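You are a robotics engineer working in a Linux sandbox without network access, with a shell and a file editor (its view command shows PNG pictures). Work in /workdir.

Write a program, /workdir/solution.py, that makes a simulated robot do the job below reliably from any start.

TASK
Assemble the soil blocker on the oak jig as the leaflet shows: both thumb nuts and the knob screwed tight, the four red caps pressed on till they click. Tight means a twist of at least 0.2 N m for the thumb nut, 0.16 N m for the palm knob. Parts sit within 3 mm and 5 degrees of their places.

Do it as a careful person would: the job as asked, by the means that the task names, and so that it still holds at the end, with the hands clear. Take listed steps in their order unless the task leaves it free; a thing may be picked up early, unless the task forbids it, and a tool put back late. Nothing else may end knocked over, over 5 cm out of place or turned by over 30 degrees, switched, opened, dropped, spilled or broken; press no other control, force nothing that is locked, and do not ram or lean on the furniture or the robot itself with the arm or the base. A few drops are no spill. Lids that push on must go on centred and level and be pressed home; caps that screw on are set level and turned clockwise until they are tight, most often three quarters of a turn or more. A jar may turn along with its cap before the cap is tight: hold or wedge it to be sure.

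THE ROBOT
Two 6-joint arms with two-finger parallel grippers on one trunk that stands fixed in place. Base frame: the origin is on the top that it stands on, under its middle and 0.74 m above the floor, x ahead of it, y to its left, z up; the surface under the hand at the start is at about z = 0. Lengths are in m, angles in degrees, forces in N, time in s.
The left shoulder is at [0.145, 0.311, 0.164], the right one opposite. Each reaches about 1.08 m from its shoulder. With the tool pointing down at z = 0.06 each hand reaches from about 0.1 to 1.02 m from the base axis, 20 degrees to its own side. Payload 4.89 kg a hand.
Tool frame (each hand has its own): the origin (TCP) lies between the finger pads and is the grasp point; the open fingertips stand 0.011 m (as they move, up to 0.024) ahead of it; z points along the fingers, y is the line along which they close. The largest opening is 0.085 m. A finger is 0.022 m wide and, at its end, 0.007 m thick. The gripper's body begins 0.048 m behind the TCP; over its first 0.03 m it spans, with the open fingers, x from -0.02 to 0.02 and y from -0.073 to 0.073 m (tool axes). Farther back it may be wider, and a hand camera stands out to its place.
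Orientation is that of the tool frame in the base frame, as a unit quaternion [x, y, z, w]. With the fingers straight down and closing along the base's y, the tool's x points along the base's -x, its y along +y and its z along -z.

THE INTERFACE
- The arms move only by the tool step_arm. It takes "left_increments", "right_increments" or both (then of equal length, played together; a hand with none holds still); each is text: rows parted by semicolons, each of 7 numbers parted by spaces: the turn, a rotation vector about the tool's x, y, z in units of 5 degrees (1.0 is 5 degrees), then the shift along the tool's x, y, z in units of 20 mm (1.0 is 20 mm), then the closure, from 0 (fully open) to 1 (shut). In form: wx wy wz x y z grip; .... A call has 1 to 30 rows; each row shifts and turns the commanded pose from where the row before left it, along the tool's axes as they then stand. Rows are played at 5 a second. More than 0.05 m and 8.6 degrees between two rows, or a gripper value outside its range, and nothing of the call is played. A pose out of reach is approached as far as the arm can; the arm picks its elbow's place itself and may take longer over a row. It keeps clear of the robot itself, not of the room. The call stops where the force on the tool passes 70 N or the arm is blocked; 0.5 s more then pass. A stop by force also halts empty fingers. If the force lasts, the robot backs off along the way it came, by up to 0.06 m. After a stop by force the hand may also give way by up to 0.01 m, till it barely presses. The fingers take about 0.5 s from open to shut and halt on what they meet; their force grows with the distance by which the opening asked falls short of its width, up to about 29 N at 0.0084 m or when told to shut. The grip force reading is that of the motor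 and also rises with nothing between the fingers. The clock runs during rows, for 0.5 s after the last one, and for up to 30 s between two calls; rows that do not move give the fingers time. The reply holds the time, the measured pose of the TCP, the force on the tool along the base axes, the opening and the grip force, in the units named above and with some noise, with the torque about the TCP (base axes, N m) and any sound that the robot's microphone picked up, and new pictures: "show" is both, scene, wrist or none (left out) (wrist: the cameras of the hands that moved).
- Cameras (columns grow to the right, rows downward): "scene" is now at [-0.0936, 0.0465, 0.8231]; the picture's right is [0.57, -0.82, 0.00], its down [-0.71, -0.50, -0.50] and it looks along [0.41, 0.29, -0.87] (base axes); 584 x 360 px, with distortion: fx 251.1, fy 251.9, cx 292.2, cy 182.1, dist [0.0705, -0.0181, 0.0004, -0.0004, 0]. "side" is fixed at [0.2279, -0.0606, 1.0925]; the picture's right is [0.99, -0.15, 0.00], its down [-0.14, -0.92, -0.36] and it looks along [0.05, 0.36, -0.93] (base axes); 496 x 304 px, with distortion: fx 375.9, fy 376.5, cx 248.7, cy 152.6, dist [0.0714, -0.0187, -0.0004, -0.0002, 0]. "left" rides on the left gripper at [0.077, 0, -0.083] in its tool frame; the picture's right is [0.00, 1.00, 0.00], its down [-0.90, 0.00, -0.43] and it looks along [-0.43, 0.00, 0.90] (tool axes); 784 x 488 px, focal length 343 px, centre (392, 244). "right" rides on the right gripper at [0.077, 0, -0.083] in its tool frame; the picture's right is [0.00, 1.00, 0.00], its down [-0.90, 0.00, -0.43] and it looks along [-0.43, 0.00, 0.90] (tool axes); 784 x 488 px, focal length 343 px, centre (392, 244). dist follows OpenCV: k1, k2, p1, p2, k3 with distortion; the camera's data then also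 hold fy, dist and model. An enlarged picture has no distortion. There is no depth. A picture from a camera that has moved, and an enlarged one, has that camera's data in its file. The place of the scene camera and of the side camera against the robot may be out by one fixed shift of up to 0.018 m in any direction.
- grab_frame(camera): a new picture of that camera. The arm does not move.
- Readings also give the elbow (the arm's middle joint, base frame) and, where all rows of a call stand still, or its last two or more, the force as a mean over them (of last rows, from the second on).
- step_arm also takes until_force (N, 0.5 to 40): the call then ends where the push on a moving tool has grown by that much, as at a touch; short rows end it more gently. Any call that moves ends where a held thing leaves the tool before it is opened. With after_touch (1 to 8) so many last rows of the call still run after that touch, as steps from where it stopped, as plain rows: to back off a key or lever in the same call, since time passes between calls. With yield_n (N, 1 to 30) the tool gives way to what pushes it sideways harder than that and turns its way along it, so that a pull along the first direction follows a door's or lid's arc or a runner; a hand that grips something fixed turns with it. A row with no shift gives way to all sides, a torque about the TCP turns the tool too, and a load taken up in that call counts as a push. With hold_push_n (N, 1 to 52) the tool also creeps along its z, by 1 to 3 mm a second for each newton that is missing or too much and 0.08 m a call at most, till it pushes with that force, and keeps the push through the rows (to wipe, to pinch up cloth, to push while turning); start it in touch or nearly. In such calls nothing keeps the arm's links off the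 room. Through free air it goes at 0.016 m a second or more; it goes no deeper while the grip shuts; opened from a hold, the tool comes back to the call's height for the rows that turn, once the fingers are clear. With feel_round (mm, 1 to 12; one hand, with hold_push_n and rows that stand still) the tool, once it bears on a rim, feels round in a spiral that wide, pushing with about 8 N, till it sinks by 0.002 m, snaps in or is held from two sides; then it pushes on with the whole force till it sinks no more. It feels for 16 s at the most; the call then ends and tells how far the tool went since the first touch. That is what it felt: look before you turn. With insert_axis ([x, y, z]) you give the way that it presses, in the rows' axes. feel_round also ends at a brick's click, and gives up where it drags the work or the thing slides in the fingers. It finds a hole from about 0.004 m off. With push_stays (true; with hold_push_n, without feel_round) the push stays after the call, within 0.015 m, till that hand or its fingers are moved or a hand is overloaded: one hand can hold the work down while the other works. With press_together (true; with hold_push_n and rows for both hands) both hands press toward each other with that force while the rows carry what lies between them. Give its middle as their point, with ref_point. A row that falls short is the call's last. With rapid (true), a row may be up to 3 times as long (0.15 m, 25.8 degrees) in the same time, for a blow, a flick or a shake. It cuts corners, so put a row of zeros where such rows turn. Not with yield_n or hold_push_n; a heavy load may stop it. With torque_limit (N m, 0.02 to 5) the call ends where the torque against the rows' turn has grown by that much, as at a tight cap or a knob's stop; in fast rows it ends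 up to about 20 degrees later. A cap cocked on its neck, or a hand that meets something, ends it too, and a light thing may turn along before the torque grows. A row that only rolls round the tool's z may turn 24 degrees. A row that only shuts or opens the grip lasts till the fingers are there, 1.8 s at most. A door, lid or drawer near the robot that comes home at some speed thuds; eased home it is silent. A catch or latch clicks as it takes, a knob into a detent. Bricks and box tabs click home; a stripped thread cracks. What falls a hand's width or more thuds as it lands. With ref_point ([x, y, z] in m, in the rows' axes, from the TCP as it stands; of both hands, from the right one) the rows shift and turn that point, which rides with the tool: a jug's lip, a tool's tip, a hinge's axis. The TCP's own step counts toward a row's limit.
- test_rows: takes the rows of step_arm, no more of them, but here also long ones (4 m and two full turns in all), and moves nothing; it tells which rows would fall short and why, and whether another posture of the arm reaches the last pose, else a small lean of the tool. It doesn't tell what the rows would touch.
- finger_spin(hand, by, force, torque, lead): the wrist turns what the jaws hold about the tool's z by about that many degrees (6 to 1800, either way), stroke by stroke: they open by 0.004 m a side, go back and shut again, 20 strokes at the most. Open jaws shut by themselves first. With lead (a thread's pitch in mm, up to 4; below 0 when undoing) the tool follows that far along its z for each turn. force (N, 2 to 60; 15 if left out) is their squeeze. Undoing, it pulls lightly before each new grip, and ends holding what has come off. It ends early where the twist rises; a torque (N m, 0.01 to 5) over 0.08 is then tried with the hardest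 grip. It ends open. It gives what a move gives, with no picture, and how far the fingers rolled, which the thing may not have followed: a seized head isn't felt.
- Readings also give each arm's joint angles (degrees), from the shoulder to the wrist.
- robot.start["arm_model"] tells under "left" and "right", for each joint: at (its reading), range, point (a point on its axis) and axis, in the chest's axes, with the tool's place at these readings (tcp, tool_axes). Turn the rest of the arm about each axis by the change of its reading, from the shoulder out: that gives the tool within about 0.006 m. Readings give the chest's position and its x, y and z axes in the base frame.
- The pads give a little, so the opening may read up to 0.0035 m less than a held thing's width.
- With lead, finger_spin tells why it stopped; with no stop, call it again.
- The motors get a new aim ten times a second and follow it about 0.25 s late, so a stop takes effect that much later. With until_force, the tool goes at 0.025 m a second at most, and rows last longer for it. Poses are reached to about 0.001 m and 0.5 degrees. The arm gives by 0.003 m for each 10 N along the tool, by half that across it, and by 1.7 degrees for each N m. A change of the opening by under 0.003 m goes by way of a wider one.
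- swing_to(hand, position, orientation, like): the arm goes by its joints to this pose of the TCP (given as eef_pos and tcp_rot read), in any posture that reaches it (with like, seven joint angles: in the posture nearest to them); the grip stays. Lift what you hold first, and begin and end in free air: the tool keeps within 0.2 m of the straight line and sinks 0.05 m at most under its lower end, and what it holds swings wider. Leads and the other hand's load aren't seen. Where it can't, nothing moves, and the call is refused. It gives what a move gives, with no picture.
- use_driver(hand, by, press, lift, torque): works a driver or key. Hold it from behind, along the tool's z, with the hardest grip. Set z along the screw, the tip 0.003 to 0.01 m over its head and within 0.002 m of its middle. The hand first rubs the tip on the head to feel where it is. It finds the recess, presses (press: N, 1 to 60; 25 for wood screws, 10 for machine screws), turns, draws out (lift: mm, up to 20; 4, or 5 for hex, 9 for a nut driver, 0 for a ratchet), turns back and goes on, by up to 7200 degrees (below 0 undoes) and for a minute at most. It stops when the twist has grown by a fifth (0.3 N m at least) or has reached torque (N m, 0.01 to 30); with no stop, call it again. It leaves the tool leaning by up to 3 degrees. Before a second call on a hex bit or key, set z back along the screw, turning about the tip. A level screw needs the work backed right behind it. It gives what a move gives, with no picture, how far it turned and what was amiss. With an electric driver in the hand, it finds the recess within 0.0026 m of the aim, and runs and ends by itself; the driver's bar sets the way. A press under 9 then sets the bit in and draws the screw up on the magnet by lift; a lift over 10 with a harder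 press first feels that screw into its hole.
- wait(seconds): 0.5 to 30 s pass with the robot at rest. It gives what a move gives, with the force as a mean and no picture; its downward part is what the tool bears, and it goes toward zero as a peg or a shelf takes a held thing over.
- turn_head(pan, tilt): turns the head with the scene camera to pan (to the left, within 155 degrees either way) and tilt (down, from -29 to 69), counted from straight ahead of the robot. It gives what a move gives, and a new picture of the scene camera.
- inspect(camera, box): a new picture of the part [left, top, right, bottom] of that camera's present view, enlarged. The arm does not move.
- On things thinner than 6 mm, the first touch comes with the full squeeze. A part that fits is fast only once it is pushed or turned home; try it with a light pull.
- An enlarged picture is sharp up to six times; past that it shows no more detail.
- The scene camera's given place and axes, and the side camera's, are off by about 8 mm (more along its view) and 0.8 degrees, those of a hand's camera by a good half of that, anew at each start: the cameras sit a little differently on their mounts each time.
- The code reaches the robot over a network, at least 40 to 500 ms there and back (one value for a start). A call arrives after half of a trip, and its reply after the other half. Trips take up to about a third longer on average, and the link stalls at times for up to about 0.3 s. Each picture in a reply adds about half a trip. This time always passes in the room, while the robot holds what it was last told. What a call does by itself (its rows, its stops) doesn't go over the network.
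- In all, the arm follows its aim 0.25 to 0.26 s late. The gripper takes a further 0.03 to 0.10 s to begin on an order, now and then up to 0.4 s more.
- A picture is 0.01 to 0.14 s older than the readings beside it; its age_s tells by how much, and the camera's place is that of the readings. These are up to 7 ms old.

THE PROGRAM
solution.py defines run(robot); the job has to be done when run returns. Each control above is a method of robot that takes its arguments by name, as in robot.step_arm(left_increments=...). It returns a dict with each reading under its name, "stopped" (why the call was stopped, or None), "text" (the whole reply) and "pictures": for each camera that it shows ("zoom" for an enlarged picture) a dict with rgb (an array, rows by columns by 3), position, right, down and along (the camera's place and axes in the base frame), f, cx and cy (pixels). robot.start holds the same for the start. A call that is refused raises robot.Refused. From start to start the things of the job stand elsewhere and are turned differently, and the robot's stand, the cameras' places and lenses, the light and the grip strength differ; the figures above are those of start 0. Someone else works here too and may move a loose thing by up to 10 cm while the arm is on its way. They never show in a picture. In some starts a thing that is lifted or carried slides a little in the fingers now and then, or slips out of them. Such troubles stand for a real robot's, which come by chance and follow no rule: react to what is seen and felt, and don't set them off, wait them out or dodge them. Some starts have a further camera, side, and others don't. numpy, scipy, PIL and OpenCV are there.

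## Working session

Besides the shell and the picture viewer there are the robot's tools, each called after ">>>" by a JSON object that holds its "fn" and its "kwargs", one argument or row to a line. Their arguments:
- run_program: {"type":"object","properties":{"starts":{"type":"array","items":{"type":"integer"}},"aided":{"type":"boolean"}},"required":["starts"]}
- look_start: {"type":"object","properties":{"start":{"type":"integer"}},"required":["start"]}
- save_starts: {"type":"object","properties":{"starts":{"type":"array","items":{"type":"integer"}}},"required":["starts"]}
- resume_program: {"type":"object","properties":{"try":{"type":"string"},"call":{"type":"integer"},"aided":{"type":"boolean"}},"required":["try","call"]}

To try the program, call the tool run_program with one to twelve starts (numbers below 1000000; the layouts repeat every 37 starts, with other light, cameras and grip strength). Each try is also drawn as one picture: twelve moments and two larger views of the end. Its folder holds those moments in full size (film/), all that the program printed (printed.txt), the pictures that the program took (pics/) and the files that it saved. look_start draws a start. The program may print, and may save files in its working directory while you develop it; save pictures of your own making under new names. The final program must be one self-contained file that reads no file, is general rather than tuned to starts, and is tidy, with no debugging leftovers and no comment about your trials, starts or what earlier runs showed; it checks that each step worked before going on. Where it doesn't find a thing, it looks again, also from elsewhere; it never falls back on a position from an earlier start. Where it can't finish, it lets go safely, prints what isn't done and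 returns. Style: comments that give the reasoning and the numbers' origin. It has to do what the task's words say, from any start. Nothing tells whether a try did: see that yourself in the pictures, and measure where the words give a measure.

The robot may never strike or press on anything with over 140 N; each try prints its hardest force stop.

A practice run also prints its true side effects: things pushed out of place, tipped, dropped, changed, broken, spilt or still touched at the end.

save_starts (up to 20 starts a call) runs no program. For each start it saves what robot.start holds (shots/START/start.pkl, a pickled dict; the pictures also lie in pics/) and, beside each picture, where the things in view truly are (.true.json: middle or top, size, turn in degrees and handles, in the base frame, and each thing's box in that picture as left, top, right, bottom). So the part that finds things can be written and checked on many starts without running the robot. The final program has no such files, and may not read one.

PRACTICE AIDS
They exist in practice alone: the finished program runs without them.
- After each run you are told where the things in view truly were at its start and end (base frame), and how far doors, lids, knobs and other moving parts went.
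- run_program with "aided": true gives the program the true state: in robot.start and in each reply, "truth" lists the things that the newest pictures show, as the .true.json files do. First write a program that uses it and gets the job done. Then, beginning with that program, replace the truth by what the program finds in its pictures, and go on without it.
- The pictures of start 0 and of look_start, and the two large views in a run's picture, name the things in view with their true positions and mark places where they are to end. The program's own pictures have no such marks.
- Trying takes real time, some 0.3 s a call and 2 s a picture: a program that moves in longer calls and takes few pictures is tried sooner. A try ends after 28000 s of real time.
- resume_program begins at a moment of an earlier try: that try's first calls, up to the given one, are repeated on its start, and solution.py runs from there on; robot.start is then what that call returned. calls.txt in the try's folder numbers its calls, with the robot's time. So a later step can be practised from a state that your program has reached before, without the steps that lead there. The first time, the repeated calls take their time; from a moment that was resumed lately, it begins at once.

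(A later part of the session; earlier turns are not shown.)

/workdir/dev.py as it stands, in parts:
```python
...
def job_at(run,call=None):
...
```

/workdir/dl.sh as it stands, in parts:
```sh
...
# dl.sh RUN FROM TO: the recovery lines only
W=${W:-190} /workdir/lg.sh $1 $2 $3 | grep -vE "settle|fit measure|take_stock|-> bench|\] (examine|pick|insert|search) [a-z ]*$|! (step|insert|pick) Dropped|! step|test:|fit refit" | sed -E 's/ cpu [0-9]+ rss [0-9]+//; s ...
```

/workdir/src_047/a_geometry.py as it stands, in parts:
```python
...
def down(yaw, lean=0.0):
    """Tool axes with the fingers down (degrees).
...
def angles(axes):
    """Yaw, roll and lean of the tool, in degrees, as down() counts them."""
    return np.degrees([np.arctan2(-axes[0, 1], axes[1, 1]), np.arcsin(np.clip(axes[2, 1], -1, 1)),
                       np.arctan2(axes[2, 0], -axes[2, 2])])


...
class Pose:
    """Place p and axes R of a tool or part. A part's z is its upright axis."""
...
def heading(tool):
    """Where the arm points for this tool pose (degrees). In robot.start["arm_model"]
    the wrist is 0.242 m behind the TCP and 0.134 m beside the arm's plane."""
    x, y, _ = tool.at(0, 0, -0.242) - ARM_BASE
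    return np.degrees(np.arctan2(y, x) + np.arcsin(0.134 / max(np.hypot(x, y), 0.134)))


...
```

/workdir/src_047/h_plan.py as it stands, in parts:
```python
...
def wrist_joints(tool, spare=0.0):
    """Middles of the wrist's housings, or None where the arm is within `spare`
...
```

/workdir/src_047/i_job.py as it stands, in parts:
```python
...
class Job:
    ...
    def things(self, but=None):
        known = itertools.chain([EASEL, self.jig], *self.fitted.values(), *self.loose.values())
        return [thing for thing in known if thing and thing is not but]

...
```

```bash
cd /workdir; awk '/step knob 0/{p=1} p' runs/047_start12/log.txt | grep -vE "settle|fit measure|take_stock|test:|fit refit" | sed -E 's/ +/ /g; s/ stopped in row ([0-9]+) \(left hand\): the (force|torque).*/ \2@\1/; s/ cpu [0-9]+ rss [0-9]+//' | cut -c1-190 | head -70
```

```text
[ 1764 c1042] step knob 0
[ 1764 c1045] grip [ 0. 0. 25.] (0, 25, 0, 0.009) open 0.060
[ 1775 c1049] fit close_in knob v187 q0.83 [145.7 118.4 0.2] y2.2 t0.1 d[-0.9 0.1 -0. ] 
[ 1775 c1049] pick knob
[ 1784 c1054] held False slid [-0.2 0.1 -0.1] turn [-0. -0. 6.1]
[ 1790 c1057] examine knob
[ 1807 c1069] -> True v191 q0.89 mid [146. 117.3 21.8] t0.0 
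[ 1807 c1069] -> False tool [-2. -0. 25.] kind (0, 25, 0, 0.009) w 0.0521
[ 1807 c1071] grip [30. -0. 25.] (0, 25, 0, 0.009) open 0.060
[ 1821 c1075] fit close_in knob v192 q0.85 [145.9 117.3 -1.2] y-0.3 t0.0 d[-0.1 -0. 0. ] 
[ 1821 c1075] pick knob
[ 1829 c1080] held True slid [-0.1 0.1 0. ] turn [ 0. -0. -0.1]
[ 1829 c1080] -> True tool [28.8 0. 25. ] kind (0, 25, 0, 0.009) w 0.0421
[ 1829 c1080] insert knob
[ 1838 c1085] HARNESS DROP ('knob', 0) travel 15 30 from [348.7 351.6 71. ]
[ 1838 c1085] ! insert Dropped()
[ 1838 c1085] ! step Dropped()
[ 1842 c1087] step knob 0
[ 1847 c1091] search knob
[ 1872 c1107] -> jig [262.7 469.9 0. ] y90.0 t0.0 mould:0 ejector:0 guide bar:0 thumb nut:0 spring:0 press bar:0 cap:0 knob:0
[ 1872 c1107] examine knob
[ 1895 c1119] -> True v201 q0.73 lump 2040 [363.9 233.8 23. ] mid [364.8 232.4 23.5] t180.0 
[ 1895 c1119] -> ['[364.8 232.4 46.5] y-14.2 t180.0']
[ 1895 c1160] grip [ 31.6 0. -45. ] (0, 135, 0, 0.009) open 0.060
[ 1930 c1164] fit close_in knob v202 q0.77 [364.2 232.3 46.5] y-11.8 t179.8 d[-0.5 -0. 0. ] 
[ 1930 c1164] pick knob
[ 1938 c1169] held True slid [ 0.8 0. -0. ] turn [ 0.1 -0. -2.2]
[ 1938 c1169] -> True tool [ 34. -0. -45.2] kind (0, 135, 0, 0.009) w 0.0411
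[ 1938 c1169] set_down knob
[ 1949 c1173] step: [550.1 528.7 26.2] [-0.3, 0.0, -0.5] 0.0411 force@18
[ 1953 c1175] examine knob
[ 1978 c1188] -> True v206 q0.73 mid [550.3 523.1 18.6] t71.0 
[ 1978 c1191] grip [ 78.9 0. -46. ] (0, 25, 0, 0.009) open 0.060
[ 1993 c1195] fit close_in knob v207 q0.66 [550.2 544. 11.1] y-6.5 t71.1 d[-1.7 -0.8 -0. ] 
[ 1993 c1198] grip [ 85.9 -0. -46.1] (0, 25, 0, 0.009) open 0.060
[ 1998 c1202] fit close_in knob v208 q0.78 [545.8 543.9 11.1] y1.2 t71.2 d[-1.5 -0.2 -0. ] 
[ 1998 c1205] grip [ 93.5 0. -46.2] (0, 25, 0, 0.009) open 0.060
[ 2004 c1209] fit close_in knob v209 q0.56 [542.1 543.7 11.1] y7.9 t71.4 d[-1.2 0. -0. ] 
[ 2004 c1212] grip [100.2 0. -46.4] (0, 25, 0, 0.009) open 0.060
[ 2009 c1216] fit close_in knob v210 q0.73 [536.9 542.2 11.1] y17.2 t71.5 d[-1.8 -0.6 -0.1] 
[ 2009 c1220] grip [109.5 -0. -46.5] (0, 25, 0, 0.009) open 0.060
[ 2015 c1224] fit close_in knob v211 q0.37 [538.4 537.9 11.1] y17.8 t71.5 d[ 1.8 -4.2 0. ] 
[ 2015 c1224] ! step Setback('it could not be brought into the hand')
[ 2015 c1224] step knob 0
[ 2025 c1229] search knob
[ 2052 c1245] -> jig [262.7 469.9 0. ] y90.0 t0.0 mould:0 ejector:0 guide bar:0 thumb nut:0 spring:0 press bar:0 cap:0 knob:0
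[ 2052 c1245] examine knob
[ 2074 c1257] -> True v219 q0.77 lump 1812 [549.7 518.9 19.3] mid [550.5 523.3 18.3] t71.0 
[ 2074 c1257] -> ['[554.5 544.6 10.8] y-9.7 t71.0']
[ 2074 c1260] grip [ 79.2 -0. -46. ] (0, 25, 0, 0.009) open 0.060
[ 2089 c1264] fit close_in knob v220 q0.69 [551. 544.5 10.8] y-4.4 t71.2 d[-1.5 -0.5 -0.1] 
[ 2089 c1267] grip [ 84.5 0. -46.2] (0, 25, 0, 0.009) open 0.060
[ 2094 c1271] fit close_in knob v221 q0.78 [547.4 544.8 10.9] y1.7 t71.4 d[-1.4 0.2 -0. ] 
[ 2094 c1274] grip [ 90.6 -0. -46.4] (0, 25, 0, 0.009) open 0.060
[ 2099 c1278] fit close_in knob v222 q0.75 [544. 544.6 10.9] y7.6 t71.5 d[-1.1 -0.1 -0.1] 
[ 2099 c1281] grip [ 96.6 0. -46.5] (0, 25, 0, 0.009) open 0.060
[ 2104 c1285] fit close_in knob v223 q0.81 [540.5 544.5 10.8] y13.8 t71.7 d[-1.2 0.3 -0.1] 
[ 2104 c1288] grip [102.8 0. -46.7] (0, 25, 0, 0.009) open 0.060
[ 2109 c1292] fit close_in knob v224 q0.75 [537.9 543.6 10.8] y19.0 t71.8 d[-0.7 -0.3 -0. ] 
[ 2109 c1296] grip [108. -0. -46.8] (0, 25, 0, 0.009) open 0.060
[ 2114 c1300] fit close_in knob v225 q0.82 [535.4 543. 10.8] y23.7 t71.9 d[-0.8 0. -0. ] 
[ 2114 c1300] ! step Setback('it could not be brought into the hand')
[ 2114 c1300] step knob 0
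[ 2124 c1309] grip [112.7 -0. -46.9] (0, 25, 0, 0.009) open 0.060
[ 2138 c1314] fit close_in knob v227 q0.38 [538.2 539.3 10.8] y22.5 t71.9 d[ 2.4 -3.9 -0. ] 
[ 2138 c1314] search knob
[ 2170 c1331] -> jig [262.7 469.9 0. ] y90.0 t0.0 mould:0 ejector:0 guide bar:0 thumb nut:0 spring:0 press bar:0 cap:0 knob:0
[ 2170 c1331] examine knob
[ 2193 c1343] -> True v234 q0.74 lump 1819 [549.7 519. 19.3] mid [550.6 523.1 18.4] t71.0 
[ 2193 c1343] -> ['[554.8 544.4 10.9] y-9.5 t71.0']
```

```bash
cd /workdir; F='grep -vE "settle|fit measure|take_stock|test:|fit refit|-> jig|\] (examine|pick|insert|search) [a-z ]*$|! step|! insert Dr"'; S='s/ +/ /g; s/ stopped in row ([0-9]+) \(left hand\): the (force|torque).*/ \2@\1/; s/ cpu [0-9]+ rss [0-9]+//'; awk '/step thumb nut 1/{p=1} /step spring 0/{p=0} p' runs/047_start38/log.txt | eval $F | sed -E "$S" | cut -c1-190 | head -40; echo; awk '/step press bar 0/{p=1} p' runs/047_start38/log.txt | eval $F | sed -E "$S" | cut -c1-190 | sed -n 5,16p; echo;  awk '/step guide bar 0/{p=1} p' runs/047_start16/log.txt | eval $F | sed -E "$S" | cut -c1-190 | sed -n 5,22p; for s in 15 39; do echo; cat runs/047_start$s/log.txt | eval $F | sed -E "$S" | cut -c1-190 | sed -n 6,20p; done
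```

```text
[ 444 c258] step thumb nut 1
[ 444 c261] grip [ 0. 0. 45.] (0, 45, 0, 0.005) open 0.040
[ 456 c265] fit close_in thumb nut v55 q1.00 [158.5 128.7 8.2] y0.7 t0.0 d[-0.1 -0.2 0. ] true [264. 591. 128.] foot 121 y90.0 t0
[ 463 c270] held True slid [-0.1 -0.2 0. ] turn [0. 0. 0.3]
[ 463 c270] -> True tool [ 0.5 -0. 45. ] kind (0, 45, 0, 0.005) w 0.0263
[ 474 c276] HARNESS DROP ('thumb nut', 1) travel 22 25 from [263.2 351.2 159.4]
[ 477 c278] step thumb nut 1
[ 528 c310] -> True v64 q0.93 lump 390 [423.4 314.8 14.7] mid [423.4 316.1 12.7] t90.0 true [264. 591. 128.] foot 121 y90.0 t0
[ 528 c310] -> ['[424.8 322.9 12.7] y-11.4 t90.0']
[ 528 c407] grip [ 78.6 -15. 15. ] (0, 105, 0, -0.003) open 0.030
[ 650 c411] fit close_in thumb nut v65 q0.98 [424.5 322.8 12.7] y-11.9 t89.9 d[-0.4 -0.1 0. ] true [264. 591. 128.] foot 121 y90.0 t0
[ 654 c413] step: [417. 318.7 41.4] [0.2, -0.1, -0.2] 0.0302 the left forearm leant on something, up to 14 N
[ 656 c414] step: [416.7 318.8 43. ] [-1.4, 1.8, 6.5] 0.0189 the left forearm leant on something, up to 14 N
[ 659 c416] ! pick Setback('the fingers did not get round it')
[ 659 c416] step thumb nut 1
[ 712 c448] -> True v73 q0.93 lump 313 [426.6 312.5 13.6] mid [427.6 313.1 12.4] t90.0 true [264. 591. 128.] foot 121 y90.0 t0
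[ 712 c448] -> ['[429. 319.9 12.4] y-12.1 t90.0']
[ 712 c545] grip [ 77.9 -15. 15. ] (0, 105, 0, -0.003) open 0.030
[ 832 c549] fit close_in thumb nut v74 q0.97 [428.8 320.3 12.4] y-12.2 t89.8 d[-0.3 0.3 0. ] true [264. 591. 128.] foot 121 y90.0 t0
[ 837 c551] step: [421.8 316.4 43.4] [0.5, 0.1, 0.2] 0.0304 the left forearm leant on something, up to 59 N hardest press of base, trunk or arm so far: 59 N
[ 838 c552] step: [421.9 316.4 43.4] [-0.9, 0.5, -0.8] 0.0304 the left forearm leant on something, up to 60 N hardest press of base, trunk or arm so far: 60 N
[ 840 c553] step: [420.2 316.4 80.2] [-0.6, 0.3, 0.6] 0.0304 the left forearm leant on something, up to 58 N hardest press of base, trunk or arm so far: 60 N
[ 840 c553] ! pick Setback('the fingers did not get round it')
[ 840 c553] step thumb nut 1
[ 846 c556] step: [307.6 470.2 273. ] [0.1, 0.0, -0.3] 0.0304 hardest press of base, trunk or arm so far: 60 N
[ 852 c560] step: [475.2 313.6 222.6] [-0.1, -0.3, 0.8] 0.0304 hardest press of base, trunk or arm so far: 60 N
[ 858 c564] step: [418.3 362.7 222.4] [-0.1, 0.8, -0.1] 0.0304 hardest press of base, trunk or arm so far: 60 N
[ 866 c568] step: [418.6 264. 222.8] [0.0, 1.1, -1.0] 0.0304 hardest press of base, trunk or arm so far: 60 N
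[ 871 c572] step: [339.5 312.8 211. ] [0.7, -0.3, 0.0] 0.0304 hardest press of base, trunk or arm so far: 60 N
[ 879 c576] step: [468.9 312.6 74.7] [-0.7, 0.2, -0.2] 0.0304 hardest press of base, trunk or arm so far: 60 N
[ 884 c580] step: [429.4 300.2 80.5] [0.4, 0.2, -0.3] 0.0304 hardest press of base, trunk or arm so far: 60 N
[ 892 c584] step: [429.5 324.1 80.2] [0.2, 0.2, 0.2] 0.0304 hardest press of base, trunk or arm so far: 60 N
[ 892 c585] -> True v82 q0.95 lump 326 [427.4 312.7 13.5] mid [427.4 313.1 12.4] t90.0 true [264. 591. 128.] foot 121 y90.0 t0
[ 892 c585] -> ['[428.9 319.9 12.4] y-12.1 t90.0']
[ 892 c684] grip [ 77.9 -15. 15. ] (0, 105, 0, -0.003) open 0.030
[ 1018 c685] step: [429.5 324.1 80.2] [0.2, 0.0, -0.2] 0.0304 hardest press of base, trunk or arm so far: 60 N
[ 1021 c687] step: [419.9 315.4 75.7] [0.3, -0.3, 0.1] 0.0304 hardest press of base, trunk or arm so far: 60 N
[ 1021 c688] fit close_in thumb nut v83 q0.97 [428.8 320.2 12.4] y-12.4 t89.9 d[-0.1 0.3 0. ] true [264. 591. 128.] foot 121 y90.0 t0
[ 1023 c689] step: [419.9 315.4 59.8] [-0.8, 0.5, 0.4] 0.0304 hardest press of base, trunk or arm so far: 60 N
[ 1025 c690] step: [421.3 316.3 43. ] [0.3, -1.3, -0.6] 0.0304 the left forearm leant on something, up to 48 N hardest press of base, trunk or arm so far: 60 N

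[ 1731 c1132] fit close_in press bar v170 q0.94 [433.8 507.9 13.6] y96.2 t0.1 d[ 3.3 0.5 -0. ] true [434. 508. 25.] foot 14 y-84.0 t0
[ 1731 c1136] grip [-83.8 0. 9.9] (0, 10, 0, 0.0045) open 0.034
[ 1734 c1137] step: [430.3 506.8 106.3] [0.3, 0.4, -0.1] 0.0344 hardest press of base, trunk or arm so far: 60 N
[ 1736 c1139] step: [434.2 507.4 106.5] [-0.4, 0.2, 0.0] 0.0344 hardest press of base, trunk or arm so far: 60 N
[ 1736 c1140] fit close_in press bar v171 q0.94 [434. 508.1 13.6] y96.2 t0.2 d[ 0.2 0.2 -0. ] true [434. 508. 25.] foot 14 y-84.0 t0
[ 1739 c1141] step: [434.7 507.8 58.7] [-0.4, -0.1, 0.4] 0.0344 hardest press of base, trunk or arm so far: 60 N
[ 1741 c1142] step: [434.3 507.8 39.4] [0.4, 0.9, 0.6] 0.0344 hardest press of base, trunk or arm so far: 60 N
[ 1742 c1143] step: [434.3 507.8 39.5] [0.4, -0.1, -0.6] 0.024 hardest press of base, trunk or arm so far: 60 N
[ 1744 c1144] step: [434.9 507.1 69.8] [0.6, -1.2, -1.8] 0.024 hardest press of base, trunk or arm so far: 60 N
[ 1744 c1145] held True slid [ 0.1 -0.2 -0. ] turn [-0. -0.4 0.2]
[ 1744 c1145] -> True tool [-83.8 -0. 9.8] kind (0, 10, 0, 0.0045) w 0.024
[ 1748 c1148] step: [324.3 471.8 230.3] [0.1, 0.4, -0.6] 0.0284 heard: thud hardest press of base, trunk or arm so far: 60 N

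[ 318 c169] -> True tool [87.8 0. 0.2] kind (0, 0, 0, 0.0045) w 0.0239
[ 323 c172] step: [305.5 417.8 258. ] [-0.3, 0.3, -1.0] 0.0274 heard: thud
[ 325 c174] HARNESS DROP ('guide bar', 0) travel 7 13 from [305.9 470.5 237.7]
[ 329 c176] step guide bar 0
[ 388 c216] -> False v44 q0.09 lump 3769 [ 94.9 298.8 63.7] mid [ 93.7 297.6 4.1] t1.8 true [317. 460. 12.] foot 0 y-89.0 t90
[ 427 c236] -> True v49 q0.56 lump 7031 [314.6 447.7 52.8] mid [310.4 458.3 10.6] t3.5 true [317. 460. 12.] foot 0 y-89.0 t90
[ 427 c236] -> ['[310.1 458.2 5.6] y90.4 t3.5']
[ 427 c243] step guide bar 0
[ 548 c284] -> False v59 q0.00 lump 6367 [317.7 448.7 36.5] mid [310.5 470.2 7.8] t54.4 true [317. 460. 12.] foot 0 y-89.0 t90
[ 600 c304] -> False v64 q0.10 lump 139 [289. 334.3 87.1] mid [289. 332.3 36. ] t0.7 true [317. 460. 12.] foot 0 y-89.0 t90
[ 743 c364] -> False v79 q0.42 lump 7755 [316.6 452.9 53.6] mid [308.9 469.1 10.3] t22.9 true [317. 460. 12.] foot 0 y-89.0 t90
[ 889 c424] -> False v94 q0.00 lump 6369 [317.5 455.1 44.9] mid [313.5 447.8 7.1] t17.6 true [317. 460. 12.] foot 0 y-89.0 t90
[ 931 c444] -> False v99 q0.05 lump 38 [510.9 237.3 12.9] mid [510. 233.7 4.9] t2.0 true [317. 460. 12.] foot 0 y-89.0 t90
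[ 931 c444] ! search Stuck('a guide bar is nowhere to be seen')
[ 931 c444] STUCK a guide bar is nowhere to be seen
[ 931 c444] HARNESS GIVES UP guide bar 0
[ 966 c446] end cpu 524.509185153

[ 77 c36] -> True tool [-90.1 -0. 10.1] kind (0, 10, 0, 0.011) w 0.054
[ 83 c41] HARNESS DROP ('mould', 0) travel 6 17 from [376.5 480.8 123.3]
[ 86 c43] step mould 0
[ 152 c80] -> False v20 q0.11 lump 64448 [352. 499.5 63. ] mid [358.2 497.6 52.5] t4.6 true [331. 496. 43.] foot -3 y-85.0 t112
[ 284 c140] -> False v35 q0.06 lump 72971 [350.8 500.3 66.3] mid [357.4 516.6 49.9] t1.6 true [331. 496. 43.] foot -3 y-85.0 t112
[ 416 c200] -> False v50 q0.00 lump 72900 [352.1 499.6 65. ] mid [358.2 515.9 50.1] t2.8 true [331. 496. 43.] foot -3 y-85.0 t112
[ 416 c200] ! search Stuck('a mould is nowhere to be seen')
[ 416 c200] STUCK a mould is nowhere to be seen
[ 416 c200] HARNESS GIVES UP mould 0
[ 451 c202] end cpu 464.601278545

[ 79 c39] -> True tool [-94.6 0.1 10.1] kind (0, 10, 0, 0.011) w 0.0541
[ 85 c44] HARNESS DROP ('mould', 0) travel 9 17 from [339.8 469.7 152.4]
[ 88 c46] step mould 0
[ 151 c83] -> False v20 q0.11 lump 73089 [347.8 489.9 70.2] mid [349.2 502.4 53.1] t4.7 true [321. 474. 59.] foot 0 y-90.0 t32
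[ 284 c143] -> False v35 q0.11 lump 80415 [347. 483.7 69.6] mid [350.5 502.2 52.8] t3.1 true [321. 474. 59.] foot 0 y-90.0 t32
[ 417 c203] -> False v50 q0.00 lump 78723 [349.3 485.3 67.3] mid [348.8 487.5 49.1] t4.5 true [321. 474. 59.] foot 0 y-90.0 t32
[ 417 c203] ! search Stuck('a mould is nowhere to be seen')
[ 417 c203] STUCK a mould is nowhere to be seen
[ 417 c203] HARNESS GIVES UP mould 0
[ 452 c205] end cpu 463.818467199
```

```bash
cd /workdir; grep -l "leant" runs/*/log.txt; cat > t49.py <<'EOF'
from dev import *
j=job_at('047_start38',416)
for p,a in (([417,318.7,41.4],(78.6,-15,15)),([421.8,316.4,43.4],(77.9,-15,15)),([419.9,315.4,59.8],(77.9,-15,15))):
    tool=Pose(np.array(p)/1000,Rot.from_euler('ZXY',a,degrees=True).as_matrix()@down(0))
    print(angles(tool.R),heading(tool)); J=wrist_joints(tool); print(J*1000)
    for t in j.things():
        d=cdist(t.skin,J).min(0)*1000
        if d.min()<130: print('  ',t.shape.name,t.pose.p*1000,d)
EOF
python t49.py; ls runs/047_start38/film; grep -n "" runs/047_start38/calls.txt | sed -n 550,553p
```

```text
runs/047_start38/log.txt
[ 78.6 -15.   15. ] 20.34418220026543
[[370.07 392.06 267.19]
 [276.62 357.41 259.02]
 [232.47 476.48 259.02]]
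   ejector [264.   547.93  58.  ] [198.12 197.24  96.62]
   ejector [263.62 496.53  58.  ] [161.66 149.58  69.25]
   ejector [263.85 445.62  58.  ] [135.18 105.36  73.2 ]
   ejector [263.46 394.15  58.  ] [125.03  70.05 105.33]
[ 77.9 -15.   15. ] 19.623394173145243
[[375.77 390.32 269.19]
 [281.9  356.85 261.01]
 [239.25 476.48 261.01]]
   ejector [264.   547.93  58.  ] [203.18 198.81  95.94]
   ejector [263.62 496.53  58.  ] [167.29 151.47  68.41]
   ejector [263.85 445.62  58.  ] [141.24 107.73  72.41]
   ejector [263.46 394.15  58.  ] [130.94  73.21 104.75]
[ 77.9 -15.   15. ] 19.56240096876352
[[373.87 389.32 285.59]
 [279.96 355.95 277.37]
 [237.44 475.62 277.37]]
   ejector [264.   547.93  58.  ] [209.41 205.41 108.17]
   ejector [263.62 496.53  58.  ] [174.51 159.74  84.18]
   ejector [263.85 445.62  58.  ] [149.16 118.24  86.98]
   ejector [263.46 394.15  58.  ] [138.91  87.41 114.93]
00_0s.png
01_82s.png
02_137s.png
03_228s.png
04_357s.png
05_566s.png
06_786s.png
07_1035s.png
08_1278s.png
09_1580s.png
10_1955s.png
11_2354s.png
550:550 834.6 s step_arm
551:551 836.7 s step_arm
552:552 837.6 s step_arm
553:553 839.6 s step_arm
```

```bash
cd /workdir && wc -l src/*.py && cat mk.sh && cat src/h_plan.py
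```

```text
    29 src/0_head.py
   107 src/a_geometry.py
   218 src/b_shapes.py
   139 src/c_camera.py
   118 src/d_fit.py
   233 src/e_scan.py
   159 src/f_hand.py
   121 src/g_parts.py
   201 src/h_plan.py
   636 src/i_job.py
  1961 total
#!/bin/bash
cat /workdir/src/*.py "$@" > /workdir/solution.py
# ---------------------------------------------------------------- planning
SAG = 0.02   # room under a load, for it to slide in the fingers
WALL = 0.74  # behind the bench


def wrist_joints(tool, spare=0.0):
    """Middles of the wrist's housings, or None where the arm is within `spare`
    degrees of a place where it is not to go.

    The lengths are those of robot.start["arm_model"].
    """
    wrist = tool.at(0, 0, -0.242)
    left = spin(np.radians(heading(tool)))[:, 1]
    across = np.cross(tool.R[:, 2], left)
    link = unit(across)
    roll = np.arctan2(np.cross(link, tool.R[:, 0]) @ tool.R[:, 2], -link @ tool.R[:, 0])
    joints = np.array([wrist, wrist - 0.1 * link, wrist - 0.1 * link + 0.127 * left])
    # Past a heading of 51 degrees the shoulder's housing meets the blocker.
    # The last joint ends at 175 degrees, the arm at 0.82 m, and the wrist
    # loses a freedom where the tool points across the arm.
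    arc = np.radians(spare) * 0.4
    allowed = (heading(tool) < 48.5 - spare and np.degrees(abs(roll)) < 170 - spare
               and np.linalg.norm(across) > np.sin(np.radians(20 + spare))
               and np.linalg.norm(joints[2] - ARM_BASE) < 0.8 - arc
               and joints[:, 0].max() < WALL - 0.065 - arc)
    return joints if allowed else None


class Room:
    """What the hand has to stay clear of, as points on its surfaces."""

    def __init__(self, things, floor=-np.inf):
        points = np.vstack([thing.skin for thing in things])
        self.points = points[points[:, 2] > floor + 0.002]

    def lift(self, tool, opening, margin, floor, load=None):
        """How far the hand must rise from `tool` to be over the floor, and by
        `margin` over or beside all else. Where it need not, it can come
        straight down to that pose."""
        joints = wrist_joints(tool)
        if joints is None:
            return np.inf
        reach = np.maximum((0.06 + margin) ** 2 - cdist(self.points[:, :2], joints[:, :2], "sqeuclidean"), 0)
        needs = [floor + 0.06 - joints[:, 2].min(),
                 (self.points[:, 2:] + np.sqrt(reach) - joints[:, 2])[reach > 0].max(initial=-1)]
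        pieces = [(tool, piece) for piece in fingers(round(opening, 3)) + HAND_BODY]
        if load:
            pieces += [((tool @ load.pose).shifted(-SAG * UP), piece) for piece in load.shape.solids]
        for pose, piece in pieces:
            corners = pose.carry(piece.hull.points)
            low, high = corners.min(0) - margin, corners.max(0) + margin
            near = self.points[((self.points[:, :2] > low[:2]) & (self.points[:, :2] < high[:2])).all(1)]
            enters, leaves = piece.cut(pose.inv().carry(near), pose.R[2], margin)
            needs += [floor - corners[:, 2].min(), -enters[enters < leaves].min(initial=1)]
        return max(needs)

    def squeeze(self, tool, opening, floor, spare):
        """The cost of the nearness of things to the hand; infinite under 1 mm."""
        if wrist_joints(tool, spare) is None or self.lift(tool, opening, 0.001, floor) > 0:
            return np.inf
        return next((cost for margin, cost in ((0.005, 0), (0.003, 4))
                     if self.lift(tool, opening, margin, floor) <= 0), 12)

    def route(self, stops, opening, floor, load):
        """Tool poses through the stops and over all things between; None if the arm can't."""
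        poses = stops[:1] + [pose for a, b in zip(stops, stops[1:])
                             for pose in line(a, b.at_height(a.p[2]), step=0.025)]
        # The margin is half a row's step and more; it grows from what there is at the ends.
        from_end = cdist([pose.p[:2] for pose in poses], [stops[0].p[:2], stops[-1].p[:2]]).min(1)
        turned = cdist([attitude(pose) for pose in poses], [attitude(stops[0]), attitude(stops[-1])]).min(1)
        margins = np.minimum(0.003 + from_end / 2 + turned * MM, 0.015)
        needs = np.array([pose.p[2] + self.lift(pose, opening, margin, floor, load)
                          for pose, margin in zip(poses, margins)])
        if needs.max() > 0.5:
            return None
        # A part is carried no higher than it has to be, so that it cannot fall
        # far; the empty hand stays high. Either climbs 30 mm a row.
        needs = np.maximum(needs, (min if load else max)(stops[0].p[2], stops[-1].p[2]))
        apart = abs(np.subtract.outer(*[np.arange(len(poses))] * 2))
        heights = (needs - 0.03 * np.maximum(apart - 1, 0)).max(1)
        poses = [pose.at_height(z) for pose, z in zip(poses, heights)]
        return line(stops[0], poses[0], step=0.025) + poses[1:] + line(poses[-1], stops[-1], step=0.025)


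def grip_pose(spot, axes, width, sink):
    """Tool pose with `spot` between the pads, whose lowest corner is `sink` below it."""
    downward = unit(-axes[2] * [1, 0, 1])  # in the plane of the pads
    # At a lean the pads' corner goes under the spot; they are 22 mm wide.
    across = 0.011 * np.clip(2 * downward[0], -1, 1)
    sink -= (0.011 - abs(across)) * abs(downward[0])
    # Leaning more than 45 degrees, the corner has to go past it as well.
    forward = np.cross([0, -np.sign(downward[0]), 0], downward)
    past = 0.010 * np.clip((0.707 - downward[2]) / 0.45, 0, 1)
    return Pose(spot + axes @ (sink * downward + past * forward - [across, 0, fingertip(width)]), axes)


@dataclass
class Grip:
    tool: Pose  # where the hand shuts
    held: Pose  # the part in the tool frame, once the pads have squared it up
    spot: tuple
    opening: float
    kind: tuple  # grips of one kind hold the part alike


def alike(a, b):
    """Whether two grips bring the fingers down in about the same places."""
    return (np.linalg.norm(a.tool.p - b.tool.p) < 0.02 and abs(a.tool.R[:, 1] @ b.tool.R[:, 1]) > 0.9
            and (a.opening, a.kind[-1]) == (b.opening, b.kind[-1]))


def cheapest(options, extra, possible):
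    """Of (cost, option) pairs the best possible one, with its cost. The added cost
    extra(option) is slow to work out, and possible(option) takes a call to the
    robot, so they are asked only where it matters, and given up after 50 refusals."""
    best, least, refusals = None, np.inf, 0
    for cost, option in sorted(options, key=lambda pair: pair[0]):
        if cost >= least or refusals >= 50:
            break
        cost += extra(option)
        if cost < least:
            if possible(option):
                best, least = option, cost
            else:
                refusals += 1
    return best, least


def awkwardness(axes, most_lean=62):
    """The cost of a tool's attitude. Past these leans its camera or its body
    is lower than the fingertips."""
    yaw, roll, lean = angles(axes)
    if abs(roll) > 32 or not -48 < lean < most_lean:
        return np.inf
    return 0.1 * abs(yaw) + 1.5 * abs(roll) + 0.5 * max(abs(lean) - 45, 0)


def choose_seat(part, held, seats, things, reaches, spare=1):
    """The best of the seats and their twins for a part held like this, and its cost."""
    room = Room(things)
    options = [(awkwardness(twin.R @ held.R.T, most_lean=95), twin)
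               for seat in seats for twin in twins(part.shape, seat, step=10)]
    return cheapest(options, lambda seat: room.squeeze(seat @ held.inv(), part.release, 0, spare),
                    lambda seat: reaches(seat @ held.inv()))


def grips(part, thing, floor, firm):
    """The ways to take hold of the thing, each with its cost."""
    leans = {part.lean, part.lean + 10, *range(-135, 136, 15)}
    # A bar that lies close by the mould needs the knuckles rolled away from it,
    # and an ejector's round rod can be held askew to its square plate.
    rolls = range(-12, 13, 3) if part.shape.period == 180 else (0,)
    skews = range(0, 90, 15) if part.shape is EJECTOR else (0,)
    # Next to something else the fingers open less. To move the part
    # to a better place, they may also stop just above the spot.
    narrow = part.width + 0.005
    manners = [(0, part.opening, part.sink), (15, narrow, part.sink), (35, narrow, 0.003),
               (60, narrow, -min(0.003, part.width / 5))][:3 if firm else 4]
    for twin in twins(part.shape, thing.pose, reversible=part.reversible):
        for (rank, spot), lean, roll, skew in itertools.product(enumerate(part.spots), leans, rolls, skews):
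            axes, point = twin.R @ down(skew, lean), twin.at(*spot)
            turn = Rot.from_rotvec(np.radians(roll) * twin.R[:, 0]).as_matrix()
            overhang = np.linalg.norm((point - thing.middle)[:2])  # its weight twists it in the pads
            cost = (awkwardness(turn @ axes) + 0.5 * abs(lean - part.lean) + 15 * bool(rank) + 10 * bool(skew)
                    + 500 * overhang)
            # The lower fingertip stays just over what the thing rests on.
            depth = point[2] - floor - 0.0007 - abs((turn @ axes)[2, 1]) * (part.width / 2 + 0.008)
            for extra, opening, sink in manners if cost < np.inf and depth > -0.003 else ():
                tool = grip_pose(point, axes, part.width, min(sink, depth))
                yield cost + extra, Grip(tool.turned(point, turn), tool.inv() @ twin, spot, opening,
                                         (rank, lean, skew, sink))


def choose_grip(part, thing, seats, things, reaches, failed=(), firm=True):
    """The best grip from which the thing can go to one of the seats, unlike the failed ones."""
    floor = max(thing.corners[:, 2].min(), 0)
    others = [other for other in things if other is not thing]
    room, onward = Room(things, floor), {}
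    options = [(cost + 50 * sum(alike(grip, other) for other in failed), grip)
               for cost, grip in grips(part, thing, floor, firm)]

    def trouble(grip):
        if grip.kind in onward and onward[grip.kind][0] is None:
            return np.inf
        cost = room.squeeze(grip.tool, grip.opening, floor, spare=2)
        if cost < np.inf and grip.kind not in onward:
            onward[grip.kind] = choose_seat(part, grip.held, seats, others, reaches, spare=4)
        if cost == np.inf or onward[grip.kind][0] is None:
            return np.inf
        seat, later = onward[grip.kind]
        return cost + later + 0.04 * abs(attitude(seat @ grip.held.inv()) - attitude(grip.tool))[0]

    return cheapest(options, trouble, lambda grip: reaches(grip.tool))[0]


def vantage(point, distance, yaw, lean):
    """Tool pose that has the point just above the picture's middle, clear of the fingers."""
    axes = down(yaw, lean)
    return Pose(point - axes @ CAMERA.at(0, -0.05 * distance, distance), axes)
```

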